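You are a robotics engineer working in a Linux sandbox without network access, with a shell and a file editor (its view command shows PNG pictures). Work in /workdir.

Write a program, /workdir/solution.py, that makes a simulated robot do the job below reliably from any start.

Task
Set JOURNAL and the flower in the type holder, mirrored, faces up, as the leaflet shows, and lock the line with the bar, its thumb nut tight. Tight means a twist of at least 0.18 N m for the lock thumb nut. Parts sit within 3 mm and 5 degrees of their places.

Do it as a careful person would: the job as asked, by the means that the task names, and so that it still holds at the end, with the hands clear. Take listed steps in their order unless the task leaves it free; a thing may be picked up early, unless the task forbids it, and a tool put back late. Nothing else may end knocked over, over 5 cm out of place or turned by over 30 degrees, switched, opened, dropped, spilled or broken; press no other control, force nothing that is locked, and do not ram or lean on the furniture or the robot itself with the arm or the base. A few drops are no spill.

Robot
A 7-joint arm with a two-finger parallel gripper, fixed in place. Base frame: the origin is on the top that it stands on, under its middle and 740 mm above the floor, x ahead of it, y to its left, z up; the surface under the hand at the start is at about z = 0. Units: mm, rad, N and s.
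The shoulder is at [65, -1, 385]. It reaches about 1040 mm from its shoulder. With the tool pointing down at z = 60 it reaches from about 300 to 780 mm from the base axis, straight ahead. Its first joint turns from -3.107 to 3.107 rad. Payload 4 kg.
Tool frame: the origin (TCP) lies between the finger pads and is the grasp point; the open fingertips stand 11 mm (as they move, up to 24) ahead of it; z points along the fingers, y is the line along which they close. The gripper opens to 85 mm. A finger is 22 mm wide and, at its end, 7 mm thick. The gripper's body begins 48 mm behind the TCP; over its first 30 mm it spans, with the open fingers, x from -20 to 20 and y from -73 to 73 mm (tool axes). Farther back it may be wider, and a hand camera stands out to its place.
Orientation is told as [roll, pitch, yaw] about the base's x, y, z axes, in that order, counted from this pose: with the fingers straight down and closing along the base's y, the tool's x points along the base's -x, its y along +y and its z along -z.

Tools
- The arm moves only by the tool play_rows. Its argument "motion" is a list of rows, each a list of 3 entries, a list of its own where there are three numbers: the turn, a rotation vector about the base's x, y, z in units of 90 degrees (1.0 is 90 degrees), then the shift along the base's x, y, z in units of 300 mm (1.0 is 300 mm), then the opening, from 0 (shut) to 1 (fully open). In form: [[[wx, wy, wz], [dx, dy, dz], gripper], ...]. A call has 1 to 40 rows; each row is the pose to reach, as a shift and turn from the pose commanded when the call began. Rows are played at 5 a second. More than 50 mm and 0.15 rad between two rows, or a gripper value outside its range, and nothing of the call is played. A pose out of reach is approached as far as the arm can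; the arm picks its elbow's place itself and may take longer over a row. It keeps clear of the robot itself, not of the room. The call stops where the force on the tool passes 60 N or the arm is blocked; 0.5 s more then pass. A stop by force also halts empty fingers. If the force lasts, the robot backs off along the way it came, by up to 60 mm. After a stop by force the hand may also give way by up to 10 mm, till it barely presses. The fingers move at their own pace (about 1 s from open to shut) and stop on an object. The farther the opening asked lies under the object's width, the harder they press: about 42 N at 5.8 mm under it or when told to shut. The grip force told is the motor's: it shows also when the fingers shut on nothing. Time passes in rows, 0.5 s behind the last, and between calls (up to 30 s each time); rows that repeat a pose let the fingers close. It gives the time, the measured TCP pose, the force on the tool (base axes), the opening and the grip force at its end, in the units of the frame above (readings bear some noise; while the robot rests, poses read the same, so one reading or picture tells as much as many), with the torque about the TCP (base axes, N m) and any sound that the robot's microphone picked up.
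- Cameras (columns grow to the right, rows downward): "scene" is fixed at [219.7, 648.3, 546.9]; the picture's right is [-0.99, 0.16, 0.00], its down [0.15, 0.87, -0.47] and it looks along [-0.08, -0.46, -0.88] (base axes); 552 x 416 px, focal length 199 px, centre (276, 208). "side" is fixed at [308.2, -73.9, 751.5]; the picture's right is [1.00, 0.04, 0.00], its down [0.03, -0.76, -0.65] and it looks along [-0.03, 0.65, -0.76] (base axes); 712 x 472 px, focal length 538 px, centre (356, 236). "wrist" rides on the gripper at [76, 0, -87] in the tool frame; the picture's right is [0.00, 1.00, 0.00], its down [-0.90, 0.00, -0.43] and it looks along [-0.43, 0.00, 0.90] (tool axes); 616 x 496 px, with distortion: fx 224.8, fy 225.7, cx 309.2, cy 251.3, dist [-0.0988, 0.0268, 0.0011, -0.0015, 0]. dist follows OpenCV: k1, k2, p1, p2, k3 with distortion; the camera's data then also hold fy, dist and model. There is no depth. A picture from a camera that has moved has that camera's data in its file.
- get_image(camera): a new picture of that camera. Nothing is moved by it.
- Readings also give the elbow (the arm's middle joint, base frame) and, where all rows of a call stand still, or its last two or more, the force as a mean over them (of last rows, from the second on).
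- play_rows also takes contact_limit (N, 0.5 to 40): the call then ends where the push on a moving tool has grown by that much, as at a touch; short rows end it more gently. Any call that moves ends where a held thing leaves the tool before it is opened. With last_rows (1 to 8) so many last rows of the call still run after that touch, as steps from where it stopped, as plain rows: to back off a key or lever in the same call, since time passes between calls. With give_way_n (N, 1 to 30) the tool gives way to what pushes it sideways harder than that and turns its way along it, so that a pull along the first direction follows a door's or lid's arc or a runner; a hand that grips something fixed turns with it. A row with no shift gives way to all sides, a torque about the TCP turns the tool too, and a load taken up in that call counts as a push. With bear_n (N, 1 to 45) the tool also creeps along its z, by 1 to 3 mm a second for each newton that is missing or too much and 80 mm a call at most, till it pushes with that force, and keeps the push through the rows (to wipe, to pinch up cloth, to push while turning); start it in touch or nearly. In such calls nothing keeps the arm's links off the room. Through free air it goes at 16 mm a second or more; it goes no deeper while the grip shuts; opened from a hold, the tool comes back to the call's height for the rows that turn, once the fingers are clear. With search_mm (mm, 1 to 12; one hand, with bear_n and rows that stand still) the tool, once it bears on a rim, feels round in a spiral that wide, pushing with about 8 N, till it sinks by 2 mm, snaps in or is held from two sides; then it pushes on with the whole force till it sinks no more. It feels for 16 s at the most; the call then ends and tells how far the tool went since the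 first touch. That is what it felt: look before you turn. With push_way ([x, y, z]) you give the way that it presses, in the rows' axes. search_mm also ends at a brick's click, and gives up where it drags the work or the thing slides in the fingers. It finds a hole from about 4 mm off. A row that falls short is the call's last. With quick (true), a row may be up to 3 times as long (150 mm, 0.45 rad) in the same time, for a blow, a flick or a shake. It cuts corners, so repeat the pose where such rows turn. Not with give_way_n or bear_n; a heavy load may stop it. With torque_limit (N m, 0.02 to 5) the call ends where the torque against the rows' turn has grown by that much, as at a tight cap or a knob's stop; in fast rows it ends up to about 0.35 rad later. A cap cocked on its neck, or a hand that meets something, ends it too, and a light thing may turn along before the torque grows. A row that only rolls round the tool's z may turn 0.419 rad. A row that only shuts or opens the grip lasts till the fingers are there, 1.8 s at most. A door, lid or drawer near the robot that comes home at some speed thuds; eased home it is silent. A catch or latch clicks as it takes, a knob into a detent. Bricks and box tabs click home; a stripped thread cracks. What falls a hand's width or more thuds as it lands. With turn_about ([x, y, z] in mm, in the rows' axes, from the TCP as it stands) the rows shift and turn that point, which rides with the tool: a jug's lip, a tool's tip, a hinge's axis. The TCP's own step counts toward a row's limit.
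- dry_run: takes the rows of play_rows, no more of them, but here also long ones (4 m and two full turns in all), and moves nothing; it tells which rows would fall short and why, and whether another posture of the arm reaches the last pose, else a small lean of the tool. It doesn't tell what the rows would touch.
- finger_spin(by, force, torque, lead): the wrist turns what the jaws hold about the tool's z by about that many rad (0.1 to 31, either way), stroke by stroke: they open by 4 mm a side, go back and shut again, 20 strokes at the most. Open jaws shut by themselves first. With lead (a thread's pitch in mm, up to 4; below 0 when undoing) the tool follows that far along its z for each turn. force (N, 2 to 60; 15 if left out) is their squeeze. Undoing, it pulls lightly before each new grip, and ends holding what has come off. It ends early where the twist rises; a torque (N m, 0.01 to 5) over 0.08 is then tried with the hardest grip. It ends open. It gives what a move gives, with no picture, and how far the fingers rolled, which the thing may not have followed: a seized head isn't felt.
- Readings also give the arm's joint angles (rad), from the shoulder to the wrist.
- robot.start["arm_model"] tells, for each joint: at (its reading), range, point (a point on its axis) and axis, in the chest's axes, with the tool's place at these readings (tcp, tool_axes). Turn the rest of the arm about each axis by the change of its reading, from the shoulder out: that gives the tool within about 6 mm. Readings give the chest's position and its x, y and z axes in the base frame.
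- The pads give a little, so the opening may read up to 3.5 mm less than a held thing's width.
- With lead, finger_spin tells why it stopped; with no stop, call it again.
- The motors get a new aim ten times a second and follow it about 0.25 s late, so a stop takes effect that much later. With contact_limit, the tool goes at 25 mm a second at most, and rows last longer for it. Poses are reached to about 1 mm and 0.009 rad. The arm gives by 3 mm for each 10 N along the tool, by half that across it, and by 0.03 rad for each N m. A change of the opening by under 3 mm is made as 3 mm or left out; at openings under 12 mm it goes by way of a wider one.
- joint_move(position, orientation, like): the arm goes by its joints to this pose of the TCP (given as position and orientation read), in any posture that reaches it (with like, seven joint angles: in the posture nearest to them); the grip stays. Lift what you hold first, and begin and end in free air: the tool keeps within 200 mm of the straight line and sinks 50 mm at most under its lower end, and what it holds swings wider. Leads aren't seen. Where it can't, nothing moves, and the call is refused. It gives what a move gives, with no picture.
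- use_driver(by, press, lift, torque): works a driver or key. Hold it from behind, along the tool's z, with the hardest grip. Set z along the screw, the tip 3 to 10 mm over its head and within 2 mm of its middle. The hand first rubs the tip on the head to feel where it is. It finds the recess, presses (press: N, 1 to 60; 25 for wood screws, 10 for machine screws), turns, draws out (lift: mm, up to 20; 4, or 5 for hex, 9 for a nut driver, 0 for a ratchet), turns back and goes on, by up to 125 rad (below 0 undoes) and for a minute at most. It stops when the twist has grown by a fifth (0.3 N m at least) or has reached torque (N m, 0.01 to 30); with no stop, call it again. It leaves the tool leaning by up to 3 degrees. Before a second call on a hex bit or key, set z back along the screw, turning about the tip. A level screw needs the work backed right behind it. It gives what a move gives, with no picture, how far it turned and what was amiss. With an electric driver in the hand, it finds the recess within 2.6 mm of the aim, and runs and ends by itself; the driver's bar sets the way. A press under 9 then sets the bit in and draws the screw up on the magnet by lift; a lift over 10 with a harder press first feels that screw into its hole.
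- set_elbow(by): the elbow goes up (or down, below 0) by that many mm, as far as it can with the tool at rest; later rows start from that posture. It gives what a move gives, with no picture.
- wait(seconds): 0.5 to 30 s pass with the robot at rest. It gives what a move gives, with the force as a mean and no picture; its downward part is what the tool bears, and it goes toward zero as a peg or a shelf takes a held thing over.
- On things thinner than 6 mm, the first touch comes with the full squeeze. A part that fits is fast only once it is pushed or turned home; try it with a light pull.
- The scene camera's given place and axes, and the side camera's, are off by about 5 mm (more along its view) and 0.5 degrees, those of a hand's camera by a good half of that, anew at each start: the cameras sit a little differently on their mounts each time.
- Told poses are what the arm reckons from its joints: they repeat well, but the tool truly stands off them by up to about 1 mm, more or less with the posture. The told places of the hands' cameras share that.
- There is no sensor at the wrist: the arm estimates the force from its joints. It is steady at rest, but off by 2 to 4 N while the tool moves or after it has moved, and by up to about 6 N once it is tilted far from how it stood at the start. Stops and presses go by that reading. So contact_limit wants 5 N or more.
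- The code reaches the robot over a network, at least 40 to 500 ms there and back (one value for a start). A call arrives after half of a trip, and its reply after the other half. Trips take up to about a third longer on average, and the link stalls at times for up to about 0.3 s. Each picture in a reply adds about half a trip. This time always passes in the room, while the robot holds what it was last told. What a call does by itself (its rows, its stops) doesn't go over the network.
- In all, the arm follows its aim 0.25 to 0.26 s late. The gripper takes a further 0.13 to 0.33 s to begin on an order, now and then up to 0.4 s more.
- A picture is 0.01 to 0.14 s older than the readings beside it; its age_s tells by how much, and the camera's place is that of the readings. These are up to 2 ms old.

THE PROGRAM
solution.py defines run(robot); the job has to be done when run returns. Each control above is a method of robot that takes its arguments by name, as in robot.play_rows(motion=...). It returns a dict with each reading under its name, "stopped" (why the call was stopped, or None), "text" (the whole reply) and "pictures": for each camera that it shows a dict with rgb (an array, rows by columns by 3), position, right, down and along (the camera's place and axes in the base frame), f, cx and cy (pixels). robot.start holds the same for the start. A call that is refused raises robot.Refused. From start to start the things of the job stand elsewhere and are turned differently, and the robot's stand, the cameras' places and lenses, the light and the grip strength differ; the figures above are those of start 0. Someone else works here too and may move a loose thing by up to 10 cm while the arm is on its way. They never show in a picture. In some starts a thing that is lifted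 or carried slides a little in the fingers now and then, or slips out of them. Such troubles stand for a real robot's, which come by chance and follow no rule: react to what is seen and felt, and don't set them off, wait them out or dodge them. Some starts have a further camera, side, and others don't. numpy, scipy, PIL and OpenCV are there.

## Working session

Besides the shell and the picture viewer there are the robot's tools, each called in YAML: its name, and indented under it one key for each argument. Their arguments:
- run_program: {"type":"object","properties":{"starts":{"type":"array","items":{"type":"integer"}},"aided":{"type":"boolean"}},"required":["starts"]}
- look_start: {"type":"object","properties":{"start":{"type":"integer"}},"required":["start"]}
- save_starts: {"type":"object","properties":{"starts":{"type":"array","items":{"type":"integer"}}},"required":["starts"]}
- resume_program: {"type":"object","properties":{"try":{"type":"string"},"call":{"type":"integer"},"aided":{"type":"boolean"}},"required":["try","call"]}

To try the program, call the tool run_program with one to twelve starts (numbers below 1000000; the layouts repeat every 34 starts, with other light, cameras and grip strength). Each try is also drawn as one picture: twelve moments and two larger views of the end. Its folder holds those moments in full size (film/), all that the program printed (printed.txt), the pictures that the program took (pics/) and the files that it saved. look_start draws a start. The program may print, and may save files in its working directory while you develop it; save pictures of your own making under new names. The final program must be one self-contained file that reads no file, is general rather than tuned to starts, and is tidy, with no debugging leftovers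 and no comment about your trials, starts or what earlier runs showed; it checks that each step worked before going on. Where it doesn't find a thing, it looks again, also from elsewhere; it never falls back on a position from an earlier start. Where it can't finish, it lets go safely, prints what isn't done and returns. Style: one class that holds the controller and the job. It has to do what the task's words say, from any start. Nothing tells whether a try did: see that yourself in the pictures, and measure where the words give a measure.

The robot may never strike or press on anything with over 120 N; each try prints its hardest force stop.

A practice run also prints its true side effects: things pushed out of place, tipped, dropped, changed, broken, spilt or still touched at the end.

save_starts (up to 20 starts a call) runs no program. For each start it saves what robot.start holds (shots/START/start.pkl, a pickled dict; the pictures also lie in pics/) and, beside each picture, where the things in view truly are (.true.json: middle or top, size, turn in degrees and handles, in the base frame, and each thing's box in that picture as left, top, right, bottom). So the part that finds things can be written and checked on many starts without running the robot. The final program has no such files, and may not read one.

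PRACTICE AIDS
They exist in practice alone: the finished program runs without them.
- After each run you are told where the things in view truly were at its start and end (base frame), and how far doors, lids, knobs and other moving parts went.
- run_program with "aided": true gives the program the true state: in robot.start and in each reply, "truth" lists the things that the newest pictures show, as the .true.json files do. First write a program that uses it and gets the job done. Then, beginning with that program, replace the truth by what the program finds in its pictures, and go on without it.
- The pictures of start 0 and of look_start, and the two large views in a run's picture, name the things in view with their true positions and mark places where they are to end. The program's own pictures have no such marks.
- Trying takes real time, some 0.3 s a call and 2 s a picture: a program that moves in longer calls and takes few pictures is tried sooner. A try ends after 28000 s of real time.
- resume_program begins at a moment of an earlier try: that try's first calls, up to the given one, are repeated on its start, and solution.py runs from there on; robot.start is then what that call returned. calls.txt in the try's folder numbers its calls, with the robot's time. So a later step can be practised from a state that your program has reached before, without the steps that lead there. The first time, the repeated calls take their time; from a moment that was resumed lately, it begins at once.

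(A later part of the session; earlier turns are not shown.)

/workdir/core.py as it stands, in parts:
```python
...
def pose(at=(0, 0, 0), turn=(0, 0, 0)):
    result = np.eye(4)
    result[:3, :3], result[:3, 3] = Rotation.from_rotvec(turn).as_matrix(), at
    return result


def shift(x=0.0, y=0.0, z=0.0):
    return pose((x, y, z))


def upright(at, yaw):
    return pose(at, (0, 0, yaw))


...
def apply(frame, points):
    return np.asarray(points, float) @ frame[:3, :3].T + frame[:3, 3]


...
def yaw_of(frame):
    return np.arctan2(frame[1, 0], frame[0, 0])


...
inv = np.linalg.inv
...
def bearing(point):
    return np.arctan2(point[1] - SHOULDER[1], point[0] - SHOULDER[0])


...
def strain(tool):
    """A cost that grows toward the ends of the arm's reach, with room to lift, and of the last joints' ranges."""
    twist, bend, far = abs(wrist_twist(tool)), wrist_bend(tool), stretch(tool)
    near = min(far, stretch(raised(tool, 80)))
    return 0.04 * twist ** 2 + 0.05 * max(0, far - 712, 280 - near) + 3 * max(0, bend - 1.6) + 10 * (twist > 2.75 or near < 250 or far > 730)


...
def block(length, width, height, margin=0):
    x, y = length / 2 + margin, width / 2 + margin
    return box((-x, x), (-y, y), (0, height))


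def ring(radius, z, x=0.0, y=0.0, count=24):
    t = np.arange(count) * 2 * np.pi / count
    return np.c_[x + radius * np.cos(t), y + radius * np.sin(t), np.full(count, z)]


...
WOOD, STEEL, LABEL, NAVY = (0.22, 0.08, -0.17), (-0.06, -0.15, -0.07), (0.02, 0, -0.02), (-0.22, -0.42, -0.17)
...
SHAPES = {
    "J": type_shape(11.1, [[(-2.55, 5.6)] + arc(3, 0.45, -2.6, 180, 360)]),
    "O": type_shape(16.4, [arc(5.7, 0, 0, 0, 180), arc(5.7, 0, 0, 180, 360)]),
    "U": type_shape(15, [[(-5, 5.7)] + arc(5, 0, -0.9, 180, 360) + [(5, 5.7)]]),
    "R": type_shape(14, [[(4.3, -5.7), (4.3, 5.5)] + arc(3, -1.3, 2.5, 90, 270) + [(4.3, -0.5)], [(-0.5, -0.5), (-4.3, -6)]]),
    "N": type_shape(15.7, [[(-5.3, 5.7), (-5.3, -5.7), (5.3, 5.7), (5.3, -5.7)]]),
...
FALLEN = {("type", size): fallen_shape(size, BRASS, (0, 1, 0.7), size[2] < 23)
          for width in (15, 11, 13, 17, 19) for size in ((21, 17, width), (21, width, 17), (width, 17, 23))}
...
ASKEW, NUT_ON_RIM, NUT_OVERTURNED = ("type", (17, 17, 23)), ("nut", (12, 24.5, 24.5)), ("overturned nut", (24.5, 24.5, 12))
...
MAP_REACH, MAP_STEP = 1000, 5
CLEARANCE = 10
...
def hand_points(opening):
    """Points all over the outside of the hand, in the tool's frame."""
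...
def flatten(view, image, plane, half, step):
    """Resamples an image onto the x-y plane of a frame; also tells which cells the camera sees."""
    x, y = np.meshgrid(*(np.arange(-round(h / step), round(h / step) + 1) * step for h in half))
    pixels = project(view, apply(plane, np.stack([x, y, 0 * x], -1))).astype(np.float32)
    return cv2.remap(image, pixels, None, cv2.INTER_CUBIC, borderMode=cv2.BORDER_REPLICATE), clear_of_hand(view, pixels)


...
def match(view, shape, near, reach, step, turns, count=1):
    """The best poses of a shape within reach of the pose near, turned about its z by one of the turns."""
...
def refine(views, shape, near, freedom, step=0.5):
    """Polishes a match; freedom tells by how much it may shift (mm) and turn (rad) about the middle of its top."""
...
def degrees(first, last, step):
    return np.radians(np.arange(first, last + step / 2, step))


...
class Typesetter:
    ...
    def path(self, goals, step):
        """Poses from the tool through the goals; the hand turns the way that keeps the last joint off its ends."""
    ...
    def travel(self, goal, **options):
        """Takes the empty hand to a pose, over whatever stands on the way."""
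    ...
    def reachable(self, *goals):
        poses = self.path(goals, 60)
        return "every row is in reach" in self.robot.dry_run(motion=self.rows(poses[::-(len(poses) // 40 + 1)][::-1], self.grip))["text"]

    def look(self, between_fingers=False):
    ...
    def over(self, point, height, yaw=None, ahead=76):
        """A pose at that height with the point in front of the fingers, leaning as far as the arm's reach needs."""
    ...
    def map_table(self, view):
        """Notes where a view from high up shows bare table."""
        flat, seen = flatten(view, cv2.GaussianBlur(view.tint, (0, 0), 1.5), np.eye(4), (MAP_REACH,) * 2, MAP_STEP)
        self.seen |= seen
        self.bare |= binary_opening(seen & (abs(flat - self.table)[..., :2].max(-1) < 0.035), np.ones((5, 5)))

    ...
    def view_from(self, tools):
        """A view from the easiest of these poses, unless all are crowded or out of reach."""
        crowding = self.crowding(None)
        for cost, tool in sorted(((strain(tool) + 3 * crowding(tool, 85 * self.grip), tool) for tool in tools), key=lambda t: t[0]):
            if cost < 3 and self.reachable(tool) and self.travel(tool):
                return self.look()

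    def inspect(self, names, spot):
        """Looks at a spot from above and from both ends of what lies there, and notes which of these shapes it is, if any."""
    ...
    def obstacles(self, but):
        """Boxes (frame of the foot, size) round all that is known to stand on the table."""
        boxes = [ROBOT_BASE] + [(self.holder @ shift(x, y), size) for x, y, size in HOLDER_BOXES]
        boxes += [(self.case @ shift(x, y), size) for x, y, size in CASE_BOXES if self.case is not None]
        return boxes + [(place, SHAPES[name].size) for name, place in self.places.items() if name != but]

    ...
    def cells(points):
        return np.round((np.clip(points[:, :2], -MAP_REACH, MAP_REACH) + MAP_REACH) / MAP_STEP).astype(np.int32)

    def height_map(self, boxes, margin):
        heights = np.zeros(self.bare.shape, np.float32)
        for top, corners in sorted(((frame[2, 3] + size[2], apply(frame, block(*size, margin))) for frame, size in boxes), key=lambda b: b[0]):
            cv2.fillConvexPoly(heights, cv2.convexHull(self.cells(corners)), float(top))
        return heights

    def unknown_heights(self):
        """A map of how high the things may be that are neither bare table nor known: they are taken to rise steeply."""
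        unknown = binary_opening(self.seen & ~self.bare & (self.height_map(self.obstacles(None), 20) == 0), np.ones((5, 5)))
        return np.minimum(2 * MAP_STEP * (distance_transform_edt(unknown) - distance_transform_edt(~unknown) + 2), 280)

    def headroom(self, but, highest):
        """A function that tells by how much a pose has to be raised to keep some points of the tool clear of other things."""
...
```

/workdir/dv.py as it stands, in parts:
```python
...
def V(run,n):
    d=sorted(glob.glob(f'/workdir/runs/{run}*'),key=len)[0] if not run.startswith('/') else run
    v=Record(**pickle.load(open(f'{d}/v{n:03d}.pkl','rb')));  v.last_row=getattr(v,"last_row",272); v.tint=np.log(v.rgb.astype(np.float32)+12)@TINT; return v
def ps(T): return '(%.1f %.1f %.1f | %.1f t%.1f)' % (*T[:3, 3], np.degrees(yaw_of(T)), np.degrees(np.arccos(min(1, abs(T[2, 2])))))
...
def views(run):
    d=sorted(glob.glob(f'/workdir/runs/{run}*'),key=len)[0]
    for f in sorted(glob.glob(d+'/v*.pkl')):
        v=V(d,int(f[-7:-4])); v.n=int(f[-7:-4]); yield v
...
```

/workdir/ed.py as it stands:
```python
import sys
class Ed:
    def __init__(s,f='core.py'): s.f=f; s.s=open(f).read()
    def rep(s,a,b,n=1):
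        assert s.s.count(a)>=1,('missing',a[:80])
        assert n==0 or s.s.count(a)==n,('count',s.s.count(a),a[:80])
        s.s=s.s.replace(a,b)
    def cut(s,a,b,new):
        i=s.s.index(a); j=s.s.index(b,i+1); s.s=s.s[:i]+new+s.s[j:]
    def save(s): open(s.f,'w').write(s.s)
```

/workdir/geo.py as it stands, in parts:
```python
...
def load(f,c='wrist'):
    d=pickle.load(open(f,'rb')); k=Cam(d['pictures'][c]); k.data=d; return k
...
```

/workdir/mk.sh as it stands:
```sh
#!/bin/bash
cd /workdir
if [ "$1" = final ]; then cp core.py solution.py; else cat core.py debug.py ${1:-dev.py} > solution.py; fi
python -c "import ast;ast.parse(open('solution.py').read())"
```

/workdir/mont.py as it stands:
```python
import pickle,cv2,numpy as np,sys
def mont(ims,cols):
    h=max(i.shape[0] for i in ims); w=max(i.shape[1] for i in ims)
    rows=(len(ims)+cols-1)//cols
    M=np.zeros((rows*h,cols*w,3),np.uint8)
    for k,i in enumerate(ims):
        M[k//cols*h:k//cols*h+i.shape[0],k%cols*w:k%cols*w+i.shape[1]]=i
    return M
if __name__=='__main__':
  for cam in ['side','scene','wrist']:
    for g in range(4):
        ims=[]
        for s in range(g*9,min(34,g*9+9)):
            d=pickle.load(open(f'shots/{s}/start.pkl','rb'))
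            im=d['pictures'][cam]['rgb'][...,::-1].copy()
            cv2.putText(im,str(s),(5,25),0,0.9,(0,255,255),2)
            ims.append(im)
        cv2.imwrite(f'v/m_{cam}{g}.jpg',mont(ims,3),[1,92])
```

View /workdir/v/a.png

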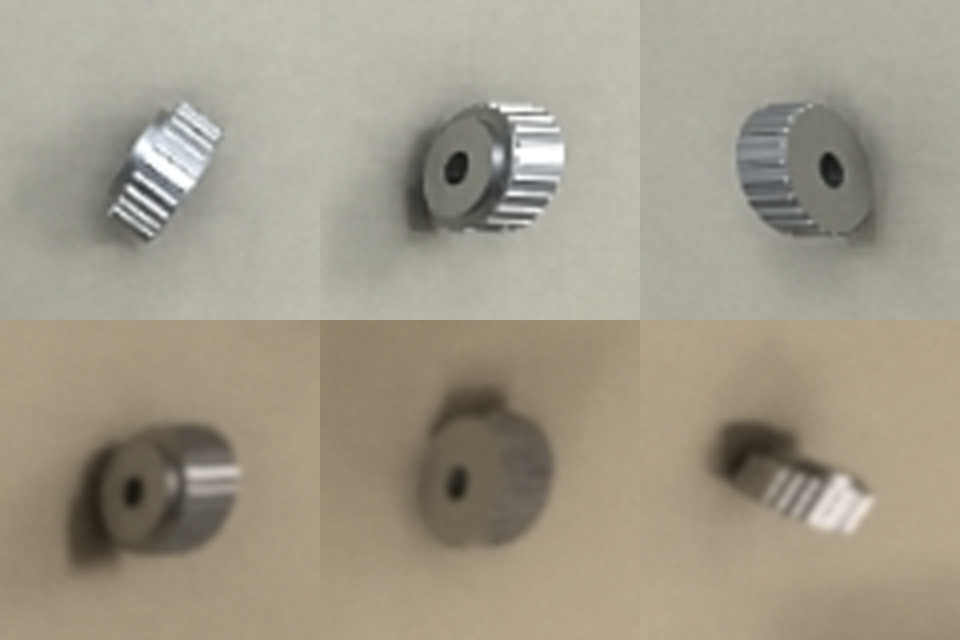

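```bash
cd /workdir && cat > t_rim.py <<'E'
from dv import *
def disc(x,r=12.25): return apply(pose((x,0,12.25),(0,np.pi/2,0)),ring(r,0))
sets=[('022_start8',(14,15,16)),('022_start8',(48,49,50)),('022_start127',(45,46,47)),('022_start127',(65,66,67))]
def mk(w,col,hole):
    b=[(np.vstack([disc(-5),disc(5)]),col)]
    return Record(size=(12,24.5,24.5),half=(20,19),level=12.25 if hole else 24.5,weights=w,on_side=False,blobs=b)
for run,ns in sets:
    vs=[V(run,n) for n in ns]
    t=[t for t in vs[0].truth if t['name']=='lock thumb nut'][0]
    c=t['centre']
    for w in ((1,1,.4),(1,1,1),(1,1,2),(1,1,0)):
      for col in (STEEL,(-0.04,-0.1,-0.06)):
        for hole in (0,1):
            sh=mk(w,col,hole)
            g=match(vs[0],sh,shift(c[0],c[1]),30,1,degrees(0,170,10))[0]
            f=refine(vs,sh,g.pose,(4,4,6,0,0,.3),.8)
            f2=refine(vs,SHAPES['nut'],g.pose,(4,4,6,0,0,.3),.8)
            print(run,w,col,hole,'%.2f %.2f'%(g.score,f.score),ps(f.pose),c,t['yaw'],'nut %.2f'%f2.score)
E
python t_rim.py
```

```text
022_start8 (1, 1, 0.4) (-0.06, -0.15, -0.07) 0 0.85 0.66 (465.6 34.9 2.1 | 59.9 t0.0) [466.0, 35.0, 12.0] -30.0 nut 0.60
022_start8 (1, 1, 0.4) (-0.06, -0.15, -0.07) 1 0.84 0.63 (465.3 35.1 2.0 | 59.4 t0.0) [466.0, 35.0, 12.0] -30.0 nut 0.60
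022_start8 (1, 1, 0.4) (-0.04, -0.1, -0.06) 0 0.84 0.67 (465.6 34.9 2.1 | 59.8 t0.0) [466.0, 35.0, 12.0] -30.0 nut 0.60
022_start8 (1, 1, 0.4) (-0.04, -0.1, -0.06) 1 0.83 0.63 (465.3 35.1 1.9 | 59.3 t0.0) [466.0, 35.0, 12.0] -30.0 nut 0.60
022_start8 (1, 1, 1) (-0.06, -0.15, -0.07) 0 0.65 0.57 (465.2 35.4 1.6 | 52.5 t0.0) [466.0, 35.0, 12.0] -30.0 nut 0.59
022_start8 (1, 1, 1) (-0.06, -0.15, -0.07) 1 0.64 0.52 (465.2 35.4 0.5 | 59.2 t0.0) [466.0, 35.0, 12.0] -30.0 nut 0.60
022_start8 (1, 1, 1) (-0.04, -0.1, -0.06) 0 0.62 0.58 (465.1 35.5 1.5 | 52.2 t0.0) [466.0, 35.0, 12.0] -30.0 nut 0.59
022_start8 (1, 1, 1) (-0.04, -0.1, -0.06) 1 0.60 0.52 (465.1 35.5 0.2 | 59.5 t0.0) [466.0, 35.0, 12.0] -30.0 nut 0.60
022_start8 (1, 1, 2) (-0.06, -0.15, -0.07) 0 0.44 0.49 (463.0 39.7 -0.3 | 90.0 t0.0) [466.0, 35.0, 12.0] -30.0 nut 0.53
022_start8 (1, 1, 2) (-0.06, -0.15, -0.07) 1 0.42 0.44 (463.0 39.7 -1.2 | 79.4 t0.0) [466.0, 35.0, 12.0] -30.0 nut 0.51
022_start8 (1, 1, 2) (-0.04, -0.1, -0.06) 0 0.45 0.49 (461.0 40.4 -0.9 | 123.1 t0.0) [466.0, 35.0, 12.0] -30.0 nut 0.45
022_start8 (1, 1, 2) (-0.04, -0.1, -0.06) 1 0.43 0.44 (461.5 40.8 -1.9 | 109.9 t0.0) [466.0, 35.0, 12.0] -30.0 nut 0.44
022_start8 (1, 1, 0) (-0.06, -0.15, -0.07) 0 0.90 0.70 (465.6 34.9 2.2 | 59.9 t0.0) [466.0, 35.0, 12.0] -30.0 nut 0.60
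022_start8 (1, 1, 0) (-0.06, -0.15, -0.07) 1 0.89 0.67 (465.6 34.9 2.4 | 59.5 t0.0) [466.0, 35.0, 12.0] -30.0 nut 0.60
022_start8 (1, 1, 0) (-0.04, -0.1, -0.06) 0 0.90 0.70 (465.6 34.9 2.2 | 59.9 t0.0) [466.0, 35.0, 12.0] -30.0 nut 0.60
022_start8 (1, 1, 0) (-0.04, -0.1, -0.06) 1 0.89 0.67 (465.6 34.9 2.4 | 59.4 t0.0) [466.0, 35.0, 12.0] -30.0 nut 0.60
022_start8 (1, 1, 0.4) (-0.06, -0.15, -0.07) 0 0.78 0.69 (464.9 31.5 0.4 | 45.4 t0.0) [466.0, 35.0, 12.0] -30.0 nut 0.55
022_start8 (1, 1, 0.4) (-0.06, -0.15, -0.07) 1 0.66 0.59 (465.5 30.6 3.2 | 43.9 t0.0) [466.0, 35.0, 12.0] -30.0 nut 0.56
022_start8 (1, 1, 0.4) (-0.04, -0.1, -0.06) 0 0.78 0.69 (464.8 31.7 0.6 | 45.4 t0.0) [466.0, 35.0, 12.0] -30.0 nut 0.55
022_start8 (1, 1, 0.4) (-0.04, -0.1, -0.06) 1 0.66 0.60 (464.8 31.2 1.9 | 45.1 t0.0) [466.0, 35.0, 12.0] -30.0 nut 0.56
022_start8 (1, 1, 1) (-0.06, -0.15, -0.07) 0 0.65 0.56 (464.7 32.9 0.6 | 48.7 t0.0) [466.0, 35.0, 12.0] -30.0 nut 0.53
022_start8 (1, 1, 1) (-0.06, -0.15, -0.07) 1 0.51 0.45 (464.0 34.4 1.2 | 49.9 t0.0) [466.0, 35.0, 12.0] -30.0 nut 0.52
022_start8 (1, 1, 1) (-0.04, -0.1, -0.06) 0 0.66 0.58 (464.5 33.6 1.2 | 48.6 t0.0) [466.0, 35.0, 12.0] -30.0 nut 0.53
022_start8 (1, 1, 1) (-0.04, -0.1, -0.06) 1 0.52 0.47 (463.2 36.3 2.4 | 50.7 t0.0) [466.0, 35.0, 12.0] -30.0 nut 0.51
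022_start8 (1, 1, 2) (-0.06, -0.15, -0.07) 0 0.62 0.56 (463.6 37.2 2.1 | 57.1 t0.0) [466.0, 35.0, 12.0] -30.0 nut 0.49
022_start8 (1, 1, 2) (-0.06, -0.15, -0.07) 1 0.55 0.51 (460.5 41.2 -1.4 | 40.5 t0.0) [466.0, 35.0, 12.0] -30.0 nut 0.28
022_start8 (1, 1, 2) (-0.04, -0.1, -0.06) 0 0.66 0.61 (463.1 38.1 2.4 | 56.1 t0.0) [466.0, 35.0, 12.0] -30.0 nut 0.48
022_start8 (1, 1, 2) (-0.04, -0.1, -0.06) 1 0.60 0.56 (460.3 41.7 -1.7 | 40.1 t0.0) [466.0, 35.0, 12.0] -30.0 nut 0.24
022_start8 (1, 1, 0) (-0.06, -0.15, -0.07) 0 0.83 0.75 (464.8 31.4 0.5 | 47.2 t0.0) [466.0, 35.0, 12.0] -30.0 nut 0.55
022_start8 (1, 1, 0) (-0.06, -0.15, -0.07) 1 0.72 0.68 (464.5 31.3 2.4 | 46.8 t0.0) [466.0, 35.0, 12.0] -30.0 nut 0.56
022_start8 (1, 1, 0) (-0.04, -0.1, -0.06) 0 0.83 0.75 (464.7 31.5 0.7 | 47.1 t0.0) [466.0, 35.0, 12.0] -30.0 nut 0.55
022_start8 (1, 1, 0) (-0.04, -0.1, -0.06) 1 0.72 0.69 (464.6 31.1 2.2 | 46.8 t0.0) [466.0, 35.0, 12.0] -30.0 nut 0.56
022_start127 (1, 1, 0.4) (-0.06, -0.15, -0.07) 0 0.80 0.61 (295.6 309.4 1.8 | 70.0 t0.0) [296.0, 310.0, 12.0] 165.0 nut 0.54
022_start127 (1, 1, 0.4) (-0.06, -0.15, -0.07) 1 0.81 0.60 (295.5 309.5 1.6 | 79.0 t0.0) [296.0, 310.0, 12.0] 165.0 nut 0.54
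022_start127 (1, 1, 0.4) (-0.04, -0.1, -0.06) 0 0.80 0.61 (295.6 309.4 1.8 | 70.1 t0.0) [296.0, 310.0, 12.0] 165.0 nut 0.54
022_start127 (1, 1, 0.4) (-0.04, -0.1, -0.06) 1 0.81 0.61 (295.4 309.5 1.5 | 78.8 t0.0) [296.0, 310.0, 12.0] 165.0 nut 0.54
022_start127 (1, 1, 1) (-0.06, -0.15, -0.07) 0 0.71 0.58 (294.9 309.8 1.4 | 70.7 t0.0) [296.0, 310.0, 12.0] 165.0 nut 0.54
022_start127 (1, 1, 1) (-0.06, -0.15, -0.07) 1 0.70 0.55 (294.8 309.8 0.3 | 78.7 t0.0) [296.0, 310.0, 12.0] 165.0 nut 0.54
022_start127 (1, 1, 1) (-0.04, -0.1, -0.06) 0 0.71 0.61 (294.8 309.9 1.3 | 70.7 t0.0) [296.0, 310.0, 12.0] 165.0 nut 0.54
022_start127 (1, 1, 1) (-0.04, -0.1, -0.06) 1 0.70 0.57 (294.8 309.9 0.0 | 69.8 t0.0) [296.0, 310.0, 12.0] 165.0 nut 0.54
022_start127 (1, 1, 2) (-0.06, -0.15, -0.07) 0 0.62 0.61 (294.3 310.7 0.9 | 70.7 t0.0) [296.0, 310.0, 12.0] 165.0 nut 0.54
022_start127 (1, 1, 2) (-0.06, -0.15, -0.07) 1 0.61 0.55 (294.3 310.9 -2.2 | 68.9 t0.0) [296.0, 310.0, 12.0] 165.0 nut 0.54
022_start127 (1, 1, 2) (-0.04, -0.1, -0.06) 0 0.63 0.64 (294.3 310.8 0.8 | 70.6 t0.0) [296.0, 310.0, 12.0] 165.0 nut 0.54
022_start127 (1, 1, 2) (-0.04, -0.1, -0.06) 1 0.62 0.58 (294.3 311.2 -2.7 | 68.7 t0.0) [296.0, 310.0, 12.0] 165.0 nut 0.54
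022_start127 (1, 1, 0) (-0.06, -0.15, -0.07) 0 0.83 0.62 (295.7 309.3 1.8 | 69.6 t0.0) [296.0, 310.0, 12.0] 165.0 nut 0.54
022_start127 (1, 1, 0) (-0.06, -0.15, -0.07) 1 0.84 0.63 (295.6 309.4 2.0 | 79.0 t0.0) [296.0, 310.0, 12.0] 165.0 nut 0.54
022_start127 (1, 1, 0) (-0.04, -0.1, -0.06) 0 0.83 0.62 (295.7 309.3 1.8 | 69.6 t0.0) [296.0, 310.0, 12.0] 165.0 nut 0.54
022_start127 (1, 1, 0) (-0.04, -0.1, -0.06) 1 0.84 0.63 (295.6 309.4 2.0 | 79.0 t0.0) [296.0, 310.0, 12.0] 165.0 nut 0.54
022_start127 (1, 1, 0.4) (-0.06, -0.15, -0.07) 0 0.79 0.60 (295.7 309.4 2.2 | 69.9 t0.0) [296.0, 310.0, 12.0] 165.0 nut 0.52
022_start127 (1, 1, 0.4) (-0.06, -0.15, -0.07) 1 0.79 0.59 (295.4 309.5 2.0 | 69.4 t0.0) [296.0, 310.0, 12.0] 165.0 nut 0.52
022_start127 (1, 1, 0.4) (-0.04, -0.1, -0.06) 0 0.79 0.60 (295.6 309.4 2.1 | 69.9 t0.0) [296.0, 310.0, 12.0] 165.0 nut 0.52
022_start127 (1, 1, 0.4) (-0.04, -0.1, -0.06) 1 0.79 0.60 (295.3 309.5 2.0 | 69.5 t0.0) [296.0, 310.0, 12.0] 165.0 nut 0.52
022_start127 (1, 1, 1) (-0.06, -0.15, -0.07) 0 0.70 0.58 (294.8 309.7 1.7 | 69.8 t0.0) [296.0, 310.0, 12.0] 165.0 nut 0.53
022_start127 (1, 1, 1) (-0.06, -0.15, -0.07) 1 0.69 0.54 (294.8 309.9 0.6 | 70.0 t0.0) [296.0, 310.0, 12.0] 165.0 nut 0.53
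022_start127 (1, 1, 1) (-0.04, -0.1, -0.06) 0 0.70 0.60 (294.6 309.8 1.6 | 69.8 t0.0) [296.0, 310.0, 12.0] 165.0 nut 0.53
022_start127 (1, 1, 1) (-0.04, -0.1, -0.06) 1 0.69 0.55 (294.8 310.0 0.3 | 69.9 t0.0) [296.0, 310.0, 12.0] 165.0 nut 0.53
022_start127 (1, 1, 2) (-0.06, -0.15, -0.07) 0 0.61 0.60 (294.3 310.5 1.0 | 68.7 t0.0) [296.0, 310.0, 12.0] 165.0 nut 0.52
022_start127 (1, 1, 2) (-0.06, -0.15, -0.07) 1 0.60 0.54 (294.1 311.3 -2.1 | 68.0 t0.0) [296.0, 310.0, 12.0] 165.0 nut 0.52
022_start127 (1, 1, 2) (-0.04, -0.1, -0.06) 0 0.62 0.64 (294.2 310.7 0.9 | 68.5 t0.0) [296.0, 310.0, 12.0] 165.0 nut 0.52
022_start127 (1, 1, 2) (-0.04, -0.1, -0.06) 1 0.61 0.57 (294.1 311.6 -2.7 | 68.0 t0.0) [296.0, 310.0, 12.0] 165.0 nut 0.52
022_start127 (1, 1, 0) (-0.06, -0.15, -0.07) 0 0.82 0.61 (295.8 309.2 2.0 | 70.0 t0.0) [296.0, 310.0, 12.0] 165.0 nut 0.53
022_start127 (1, 1, 0) (-0.06, -0.15, -0.07) 1 0.82 0.62 (295.6 309.3 2.4 | 69.4 t0.0) [296.0, 310.0, 12.0] 165.0 nut 0.52
022_start127 (1, 1, 0) (-0.04, -0.1, -0.06) 0 0.82 0.61 (295.8 309.2 2.0 | 70.0 t0.0) [296.0, 310.0, 12.0] 165.0 nut 0.53
022_start127 (1, 1, 0) (-0.04, -0.1, -0.06) 1 0.82 0.62 (295.6 309.3 2.4 | 69.4 t0.0) [296.0, 310.0, 12.0] 165.0 nut 0.52
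```

```bash
cd /workdir && python - <<'E'
from dv import *
prev=None
for v in views('022_start127'):
    t=[t for t in v.truth if 'leaflet' in t['name']]
    s=(t[0]['centre'],t[0]['yaw']) if t else None
    if s and s!=prev: print(v.n,v.who,ps(v.tool),s,t[0]['size']); prev=s
    elif 20<v.n<45: print(v.n,v.who,ps(v.tool),'-' if s else '?')
print(ps(v.holder))
E
```

```text
1 locate_holder (333.7 202.4 320.2 | 36.5 t11.5) ([502.0, 442.0, 133.0], -6.0) [420.0, 193.0, 265.0]
21 inspect (248.0 247.6 104.6 | 53.0 t0.2) -
22 inspect (330.9 166.6 94.8 | 170.3 t0.3) -
23 inspect (56.9 328.9 104.2 | 90.8 t0.2) ?
24 search (413.1 189.4 180.4 | 28.1 t0.1) -
25 search (292.9 125.1 179.9 | 28.2 t0.1) -
26 inspect (76.7 318.5 104.6 | 87.1 t0.3) -
27 inspect (108.9 324.1 104.6 | 81.5 t0.3) -
28 search (277.3 71.3 182.5 | 18.1 t5.6) -
29 search (539.7 71.0 180.1 | 8.5 t0.1) -
30 search (273.4 282.6 179.9 | 52.5 t0.2) -
31 search (326.5 464.6 181.2 | 60.4 t0.3) ([503.0, 459.0, 133.0], -10.0) [420.0, 193.0, 265.0]
32 search (153.5 409.5 179.9 | 77.0 t0.4) -
33 inspect (104.5 382.0 104.8 | 83.4 t0.1) -
34 inspect (36.0 371.7 104.5 | 93.7 t0.1) ?
35 search (106.5 234.5 181.1 | 78.8 t2.9) ?
36 search (239.3 121.5 183.1 | 34.4 t8.8) -
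37 search (398.0 160.2 179.5 | 25.3 t0.3) -
38 inspect (151.9 332.2 104.8 | 74.4 t0.1) -
39 search (452.4 336.4 179.8 | 40.7 t0.3) -
40 search (448.4 172.3 180.4 | 97.1 t0.1) -
41 search (327.8 107.8 179.9 | 97.1 t0.1) -
42 search (293.6 69.2 183.4 | 87.0 t8.7) -
43 search (565.7 42.3 179.7 | 77.2 t0.1) -
44 search (312.4 280.7 180.1 | 121.4 t0.3) -
48 search (365.4 467.1 180.1 | 128.6 t0.3) ([504.0, 468.0, 133.0], -11.0) [420.0, 193.0, 265.0]
66 inspect (285.7 456.6 95.4 | -20.1 t0.2) ([509.0, 479.0, 133.0], -14.0) [420.0, 193.0, 265.0]
67 inspect (306.5 162.9 94.8 | 159.9 t0.0) ([510.0, 479.0, 133.0], -14.0) [420.0, 193.0, 265.0]
(444.2 206.4 -0.0 | -0.2 t0.0)
```

View /workdir/runs/022_start127/film.png

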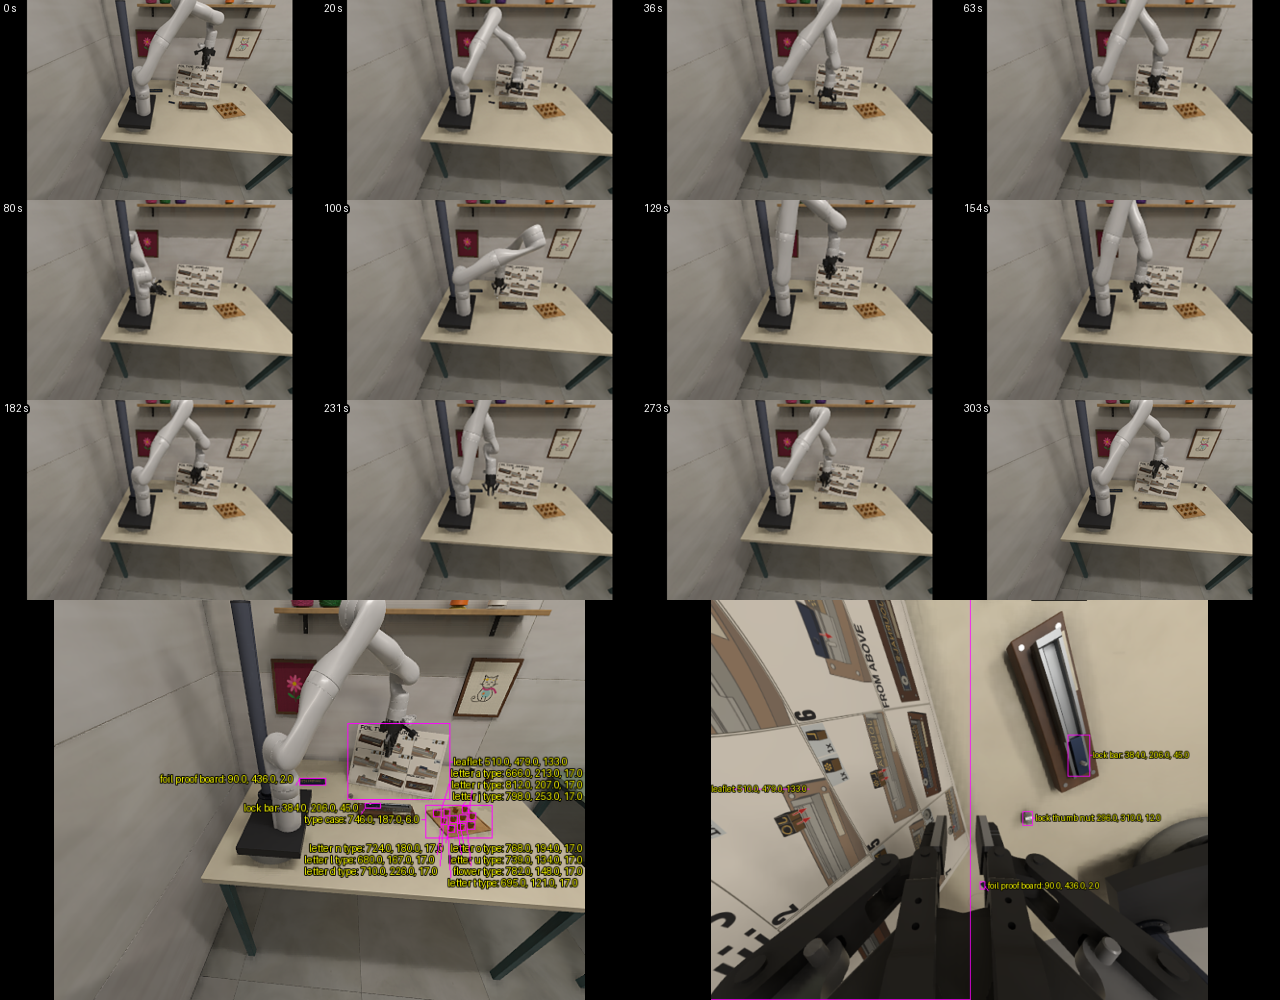

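```bash
cd /workdir && cat > t_map.py <<'E'
from dv import *
import sys
def job(vs):
    j=Typesetter.__new__(Typesetter)
    j.bare=np.zeros((401,401),bool); j.seen=j.bare.copy(); j.places={}; j.done=set()
    j.holder=vs[-1].holder; j.case=vs[-1].case; j.table=vs[-1].table
    return j
def draw(j,T):
    h=j.unknown_heights()
    im=np.dstack([j.bare*120,j.seen*60,np.clip(h,0,255)]).astype(np.uint8)
    im=np.ascontiguousarray(im)
    for t in T:
        if t['size'][0]>60 and 'lock' not in t['name']:
            c=j.cells(apply(upright(t['centre'],np.radians(t['yaw'])),block(*t['size'])))
            cv2.polylines(im,[cv2.convexHull(c)],True,(0,255,0))
    return cv2.resize(im[::-1][30:290,170:400],None,fx=1.4,fy=1.4,interpolation=cv2.INTER_NEAREST)
if __name__=='__main__':
  ims=[]
  for run in sys.argv[1:]:
    vs=list(views(run)); j=job(vs); T={}
    for v in vs[::-1]: T.update({t['name']:t for t in v.truth})
    ov=[v for v in vs if v.who=='measure_holder'][-5]
    ov.camera=ov.told@vs[-1].mount_error
    j.map_table(ov); ims.append(draw(j,T.values()))
    k=0
    for v in vs:
        if v.who in('search','look_for_case'):
            j.map_table(v); k+=1
            if k in(3,7,12): ims.append(draw(j,T.values()))
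  cv2.imwrite('v/a.png',mont(ims,4))
E
python t_map.py 022_start127 021_start125
python - <<'E'
import json,glob,numpy as np,sys
sys.path.insert(0,'/workdir')
from dv import *
for s in range(34):
    T={}
    for f in glob.glob(f'/workdir/shots/{s}/pics/*.true.json')+glob.glob(f'/workdir/shots/{s}/*.true.json'):
        d=json.load(open(f)); d=d if isinstance(d,list) else d.get('things',d)
        for t in d: T[t['name']]=t
    if s==0: print(list(T))
    H=[t for n,t in T.items() if 'holder' in n]
    if not H: print(s,'no holder'); continue
    H=upright(H[0]['centre'],np.radians(H[0]['yaw']))
    def r(n):
        if n not in T: return '-'
        p=inv(H)@upright(T[n]['centre'],np.radians(T[n]['yaw'])); return '(%4.0f %4.0f|%4.0f)'%(p[0,3],p[1,3],np.degrees(yaw_of(p)))
    print(s,'%4.0f %4.0f|%4.0f'%(H[0,3],H[1,3],np.degrees(yaw_of(H))),'leaf',r('leaflet'),'case',r('type case'),'bar',r('lock bar'),'nut',r('lock thumb nut'))
E
```

```text
['letter j type', 'letter o type', 'letter u type', 'letter r type', 'letter n type', 'letter a type', 'letter l type', 'flower type', 'lock bar', 'lock thumb nut', 'leaflet', 'letter t type', 'letter d type', 'type case', 'letter e type']
0 no holder
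1 no holder
2 no holder
3 no holder
4 no holder
5 no holder
6 no holder
7 no holder
8 no holder
9 no holder
10 no holder
11 no holder
12 no holder
13 no holder
14 no holder
15 no holder
16 no holder
17 no holder
18 no holder
19 no holder
20 no holder
21 no holder
22 no holder
23 no holder
24 no holder
25 no holder
26 no holder
27 no holder
28 no holder
29 no holder
30 no holder
31 no holder
32 no holder
33 no holder
```

View /workdir/v/a.png

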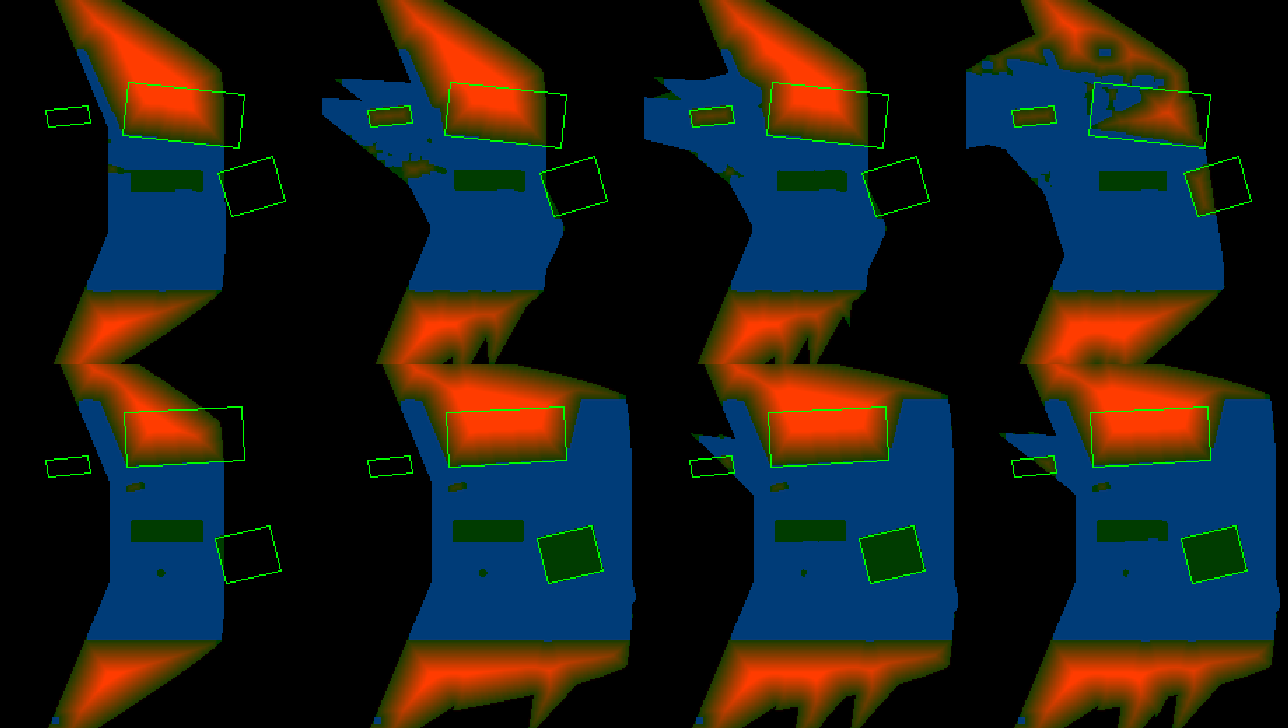

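```bash
cd /workdir && cp core.py core_v5.py && python - <<'E'
from ed import Ed
e=Ed()
e.rep('''        """Notes where a view from high up shows bare table."""
        flat, seen = flatten(view, cv2.GaussianBlur(view.tint, (0, 0), 1.5), np.eye(4), (MAP_REACH,) * 2, MAP_STEP)
        self.seen |= seen
        self.bare |= binary_opening(seen & (abs(flat - self.table)[..., :2].max(-1) < 0.035), np.ones((5, 5)))
''','''        """Notes where a view shows bare table; a low one, which may look under things, only adds what is new."""
        flat, seen = flatten(view, cv2.GaussianBlur(view.tint, (0, 0), 1.5), np.eye(4), (MAP_REACH,) * 2, MAP_STEP)
        bare = binary_opening(seen & (abs(flat - self.table)[..., :2].max(-1) < 0.035), np.ones((5, 5)))
        self.bare |= bare & (~self.seen | (view.camera[2, 3] > 330))
        self.seen |= seen
''')
e.cut('    def view_from(self','    def inspect(','''    def view_from(self, tools, berth=90):
        """A view from the easiest of these poses that is within reach and gives unknown things so wide a berth."""
        needed, load = self.headroom(None, 280, berth), hand_points(85 * self.grip)
        for tool in sorted(tools, key=strain):
            if strain(tool) < 3 and needed(tool, load) <= 0 and self.reachable(tool) and self.travel(tool):
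                return self.look()

''')
e.rep('''        above = self.view_from(self.over(spot[:3, 3], 105, bearing(spot[:3, 3]) + turn) for turn in degrees(-120, 120, 30))
''','''        tools = [self.over(spot[:3, 3], 105, bearing(spot[:3, 3]) + turn) for turn in degrees(-120, 120, 30)]
        above = self.view_from(tools) or self.view_from(tools, 0)
''')
e.rep('''    def headroom(self, but, highest):
        """A function that tells by how much a pose has to be raised to keep some points of the tool clear of other things."""
        heights = np.maximum(self.height_map(self.obstacles(but), CLEARANCE), np.minimum(self.unknown_heights(), highest))
''','''    def headroom(self, but, highest, berth=0):
        """A function that tells by how much a pose has to be raised to keep some points of the tool clear of other things."""
        unknown = maximum_filter(self.unknown_heights(), 2 * berth // MAP_STEP + 1)
        heights = np.maximum(self.height_map(self.obstacles(but), CLEARANCE), np.minimum(unknown, highest))
''')
e.rep('''else (0.92, [(0, 0, 0)])''','''else (0.92, [(0, 0, 0), (np.pi, 0.46, 0)])''')
e.rep('''        if found.score < 0.66 or not''','''        if max(found.score, (found.score + best.score) / 2) < 0.66 or not''')
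e.rep('''SHAPES.update(FALLEN)
''','''FALLEN[NUT_ON_RIM].blobs = [(apply(pose((0, 0, 12.25), (0, np.pi / 2, 0)), np.vstack([ring(12.25, -5), ring(12.25, 5)])), STEEL)]
SHAPES.update(FALLEN)
''')
e.save()
E
./mk.sh
```

```text
(no output)
```

run_program:
  starts: [8,127]
  aided: true

```text
start 8: the program ran to its end; ended at 470 s after 193 calls; force stops 0; side effects: none; picture: runs/023_start8/film.png
truly, at the start (base frame, mm): letter j type middle [748.0, 303.0, 17.0], turned -15.0 degrees; letter o type middle [691.0, 269.0, 17.0], turned -15.0 degrees; letter u type middle [634.0, 234.0, 17.0], turned -15.0 degrees; letter r type middle [736.0, 256.0, 17.0], turned -15.0 degrees; letter n type middle [647.0, 281.0, 17.0], turned -15.0 degrees; letter a type middle [615.0, 339.0, 17.0], turned -15.0 degrees; letter l type middle [603.0, 293.0, 17.0], turned -15.0 degrees; flower type middle [679.0, 222.0, 17.0], turned -15.0 degrees; lock bar middle [419.0, 329.0, 5.0], turned -170.0 degrees; lock thumb nut middle [346.0, 36.0, 6.0], turned -93.0 degrees; leaflet middle [390.0, 531.0, 133.0], turned -4.0 degrees; foil proof board middle [40.0, 436.0, 2.0], turned 6.0 degrees
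truly, at the end (base frame, mm): letter j type middle [748.0, 303.0, 17.0], turned -15.0 degrees; letter o type middle [691.0, 269.0, 17.0], turned -15.0 degrees; letter u type middle [634.0, 234.0, 17.0], turned -15.0 degrees; letter r type middle [736.0, 256.0, 17.0], turned -15.0 degrees; letter n type middle [647.0, 281.0, 17.0], turned -15.0 degrees; letter a type middle [615.0, 339.0, 17.0], turned -15.0 degrees; letter l type middle [603.0, 293.0, 17.0], turned -15.0 degrees; flower type middle [679.0, 222.0, 17.0], turned -15.0 degrees; lock bar middle [334.0, 206.0, 44.0], turned 0.0 degrees; lock thumb nut middle [325.0, 206.0, 55.0], turned -110.0 degrees; letter t type middle [590.0, 247.0, 17.0], turned -15.0 degrees; leaflet middle [390.0, 531.0, 133.0], turned -4.0 degrees; letter d type middle [660.0, 327.0, 17.0], turned -15.0 degrees; type case middle [669.0, 275.0, 6.0], turned -15.0 degrees; foil proof board middle [40.0, 436.0, 2.0], turned 6.0 degrees; letter e type middle [704.0, 315.0, 17.0], turned -15.0 degrees

start 127: the program ran to its end; ended at 138 s after 117 calls; force stops 0; side effects: none; picture: runs/023_start127/film.png
truly, at the start (base frame, mm): letter j type middle [798.0, 253.0, 17.0], turned 17.0 degrees; letter o type middle [768.0, 194.0, 17.0], turned 17.0 degrees; letter u type middle [739.0, 134.0, 17.0], turned 17.0 degrees; letter r type middle [812.0, 207.0, 17.0], turned 17.0 degrees; letter n type middle [724.0, 180.0, 17.0], turned 17.0 degrees; letter a type middle [666.0, 213.0, 17.0], turned 17.0 degrees; letter l type middle [680.0, 167.0, 17.0], turned 17.0 degrees; flower type middle [782.0, 148.0, 17.0], turned 17.0 degrees; lock bar middle [262.0, 247.0, 5.0], turned 163.0 degrees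; lock thumb nut middle [241.0, 343.0, 6.0], turned -164.0 degrees; leaflet middle [502.0, 442.0, 133.0], turned -6.0 degrees; letter d type middle [710.0, 226.0, 17.0], turned 17.0 degrees; letter e type middle [754.0, 240.0, 17.0], turned 17.0 degrees; letter t type middle [695.0, 121.0, 17.0], turned 17.0 degrees; type case middle [746.0, 187.0, 6.0], turned 17.0 degrees
truly, at the end (base frame, mm): letter j type middle [798.0, 253.0, 17.0], turned 17.0 degrees; letter o type middle [768.0, 194.0, 17.0], turned 17.0 degrees; letter u type middle [739.0, 134.0, 17.0], turned 17.0 degrees; letter r type middle [812.0, 207.0, 17.0], turned 17.0 degrees; letter n type middle [724.0, 180.0, 17.0], turned 17.0 degrees; letter a type middle [666.0, 213.0, 17.0], turned 17.0 degrees; letter l type middle [680.0, 167.0, 17.0], turned 17.0 degrees; flower type middle [782.0, 148.0, 17.0], turned 17.0 degrees; lock bar middle [384.0, 206.0, 45.0], turned 0.0 degrees; lock thumb nut middle [241.0, 343.0, 6.0], turned -164.0 degrees; letter t type middle [695.0, 121.0, 17.0], turned 17.0 degrees; letter d type middle [710.0, 226.0, 17.0], turned 17.0 degrees; type case middle [746.0, 187.0, 6.0], turned 17.0 degrees; letter e type middle [754.0, 240.0, 17.0], turned 17.0 degrees; leaflet middle [502.0, 442.0, 133.0], turned -6.0 degrees
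Stopped: the nut was not found.
Not in place: nut.
```

```bash
cd /workdir && sed -n '/===== nut/,$p' runs/023_start127/log.txt | grep -v "travel<search\|pic .* search" | cut -c1-170 | head -50; echo; sed -n '/===== nut/,$p' runs/023_start8/log.txt | grep "^  \|finger" | cut -c1-170 | head -60
```

```text
===== nut
   SUSPECTS
   SUSPECTS
   SUSPECTS
   SUSPECTS
   SUSPECTS
   SUSPECTS
   SUSPECTS
   SUSPECTS
   SUSPECTS
   SUSPECTS
   SUSPECTS
   SUSPECTS
   SUSPECTS
   SUSPECTS
   SUSPECTS
   SUSPECTS
   SUSPECTS
   SUSPECTS (-24.3 0.3 40.0|0.1 t0.0)
103 124s  travel<inspect [354.4, 169.0, 145.1] e[0.4 0.  0.1] F [0.0, -1.0, 0.0] o 26.5 0.1 j 0.1 -0.2 0.4 j7 0.2 
104 pic 32 inspect<search
   INSPECT False [0.41, 0.38, 0.34, 0.34] None None
   SUSPECTS
   SUSPECTS
   SUSPECTS
   SUSPECTS
117 138s   [523.2, 73.1, 220.0] e[-0.2 -0.1  0. ] F [-0.1, -0.7, 0.3] o 26.5 0.0 j 0.7 -0.5 0.9 j7 -0.8 
END ['nut'] cpu 17

   PLAN nut (0.0 0.0 26.6|75.0 t0.0) fits
   SIGHT nut True [0.9] (-48.5 -169.9 0.0|-0.1 t0.0) TRUE (-48.8 -170.7 0.0|-93.1 t0.0) tilt 0
   PLAN ('overturned nut', (24.5, 24.5, 12)) (8.1 -14.0 23.8|120.0 t60.2) fits
   FREE_SPOT (62.5 -172.0 12.3|-90.1 t90.0) (481.0 35.0 28.5|-0.0 t29.8)
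   LOWER -0.2
   PLAN ('nut', (12, 24.5, 24.5)) (0.0 0.0 31.1|180.0 t0.0) STAGE
   FREE_SPOT (70.2 -172.0 0.0|-135.1 t0.0) (465.0 35.0 31.1|45.0 t0.0)
   LOWER 0.2
   SUSPECTS (70.2 -172.0 0.0|-0.1 t0.0) (70.2 -172.0 0.0|-0.1 t0.0)
   INSPECT True [0.66, 0.59] ('nut', (12, 24.5, 24.5)) ('(71.4 -171.1 0.0|39.9 t0.0)', 'TRUE lock thumb nut(71.2 -172.0 -5.0|134.9 t0.0) tilt 90 top 30.0')
   SEARCH nut None missing ['J', 'O', 'U', 'R', 'N', 'A', 'L', 'D', 'E', 'T', 'flower', 'nut'] ('nut', (12, 24.5, 24.5))
   PLAN ('nut', (12, 24.5, 24.5)) (1.9 0.0 31.9|0.0 t0.0) fits
   FREE_SPOT (68.6 -173.6 4.8|44.9 t52.7) (446.2 16.2 25.6|45.0 t52.7)
   LOWER 0.2
   SUSPECTS (56.5 -187.1 0.0|-0.1 t0.0) (57.8 -185.8 0.0|-0.1 t0.0)
   INSPECT True [0.92, 0.77] None None
   SEARCH nut (56.3 -186.5 0.0|-0.4 t0.0) missing ['J', 'O', 'U', 'R', 'N', 'A', 'L', 'D', 'E', 'T', 'flower'] None
   PLAN nut (0.0 0.0 26.6|0.0 t0.0) fits
   SIGHT nut True [0.94] (55.2 -186.2 0.0|-0.4 t0.0) TRUE (55.2 -186.9 0.0|-173.1 t0.0) tilt 0
   CHECK_LINE [] []
   SUSPECTS (64.7 -219.3 0.0|-0.1 t0.0) (62.2 -215.2 0.0|-0.1 t0.0)
   INSPECT True [0.88, 0.76] None None
   SEARCH nut (65.5 -219.8 0.0|-0.7 t0.0) missing ['J', 'O', 'U', 'R', 'N', 'A', 'L', 'D', 'E', 'T', 'flower'] None
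   PLAN nut (0.0 0.0 26.6|0.0 t0.0) fits
   SIGHT nut True [0.94] (66.3 -219.9 0.0|-0.7 t0.0) TRUE (66.1 -221.0 0.0|-169.1 t0.0) tilt 180 top 12.0
   GAUGE nut [0.96] (-71.2 -0.3 68.2|-0.1 t0.1) held [-0.63 -0.   26.61] TRUE (-70.3 -0.6 68.0|-168.1 t0.0) tilt 180 top 80.0 dev [-0.93  0.33  0.19]
   LOWER -10.9
   FREE_SPOT (-94.0 133.4 0.0|44.9 t0.0) (300.4 340.4 26.6|45.0 t0.0)
   LOWER 0.2
   CHECK_LINE [] []
   PLAN ('overturned nut', (24.5, 24.5, 12)) (-14.0 8.1 23.8|-30.0 t60.2) fits
   FREE_SPOT (-82.1 136.6 12.3|104.9 t90.0) (334.8 349.3 28.5|15.0 t29.8)
   LOWER 1.5
   PLAN ('nut', (12, 24.5, 24.5)) (8.1 -0.0 28.5|180.0 t26.4) fits
   FREE_SPOT (-91.7 139.1 4.8|-165.1 t52.7) (319.5 350.2 28.5|15.0 t26.4)
   LOWER -1.8
   SUSPECTS (-78.2 142.0 0.0|-0.1 t0.0) (-77.9 142.2 0.0|-0.1 t0.0)
   INSPECT True [0.92, 0.78] None None
   SEARCH nut (-78.0 142.4 0.0|-0.1 t0.0) missing ['J', 'O', 'U', 'R', 'N', 'A', 'L', 'D', 'E', 'T', 'flower'] None
   PLAN nut (0.0 0.0 26.6|60.0 t0.0) fits
   SIGHT nut True [0.91] (-77.9 142.6 0.0|-0.1 t0.0) TRUE (-76.9 142.4 0.0|-29.1 t0.0) tilt 0
   GAUGE nut [0.97] (-71.0 -0.1 68.3|0.1 t0.1) held [-0.78 -0.   26.61] TRUE (-70.3 -0.6 69.0|-88.1 t0.0) tilt 0 dev [-0.73  0.5  -0.71]
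   LOWER -5.1
180 326s finger_spin spin<set_nut [323.4, 206.7, 78.1]  F [-0.4, -0.5, -0.7] o 38.0 0.1 j 0.6 -1.2 0.5 j7 -2.7 ['fingers rolled: 12.601', 'strokes: 5']
182 383s finger_spin spin<set_nut [323.9, 206.5, 74.5]  F [0.3, -0.6, 0.1] o 37.6 0.0 j 0.6 -1.3 0.5 j7 -2.6 ['fingers rolled: 12.601', 'strokes: 5']
184 440s finger_spin spin<set_nut [323.7, 206.7, 75.3]  F [-0.1, -0.8, 0.4] o 38.0 0.0 j 0.7 -1.2 0.5 j7 -2.6 ['fingers rolled: 12.601', 'strokes: 5']
186 460s finger_spin spin<set_nut [323.7, 206.3, 77.4]  F [0.0, -0.9, 0.3] o 37.2 0.1 j -0.0 0.0 0.2 j7 -0.3 ['fingers rolled: 0.541', 'strokes: 2', 'stopped: the twist a
   NUT_IS_DOWN True
```

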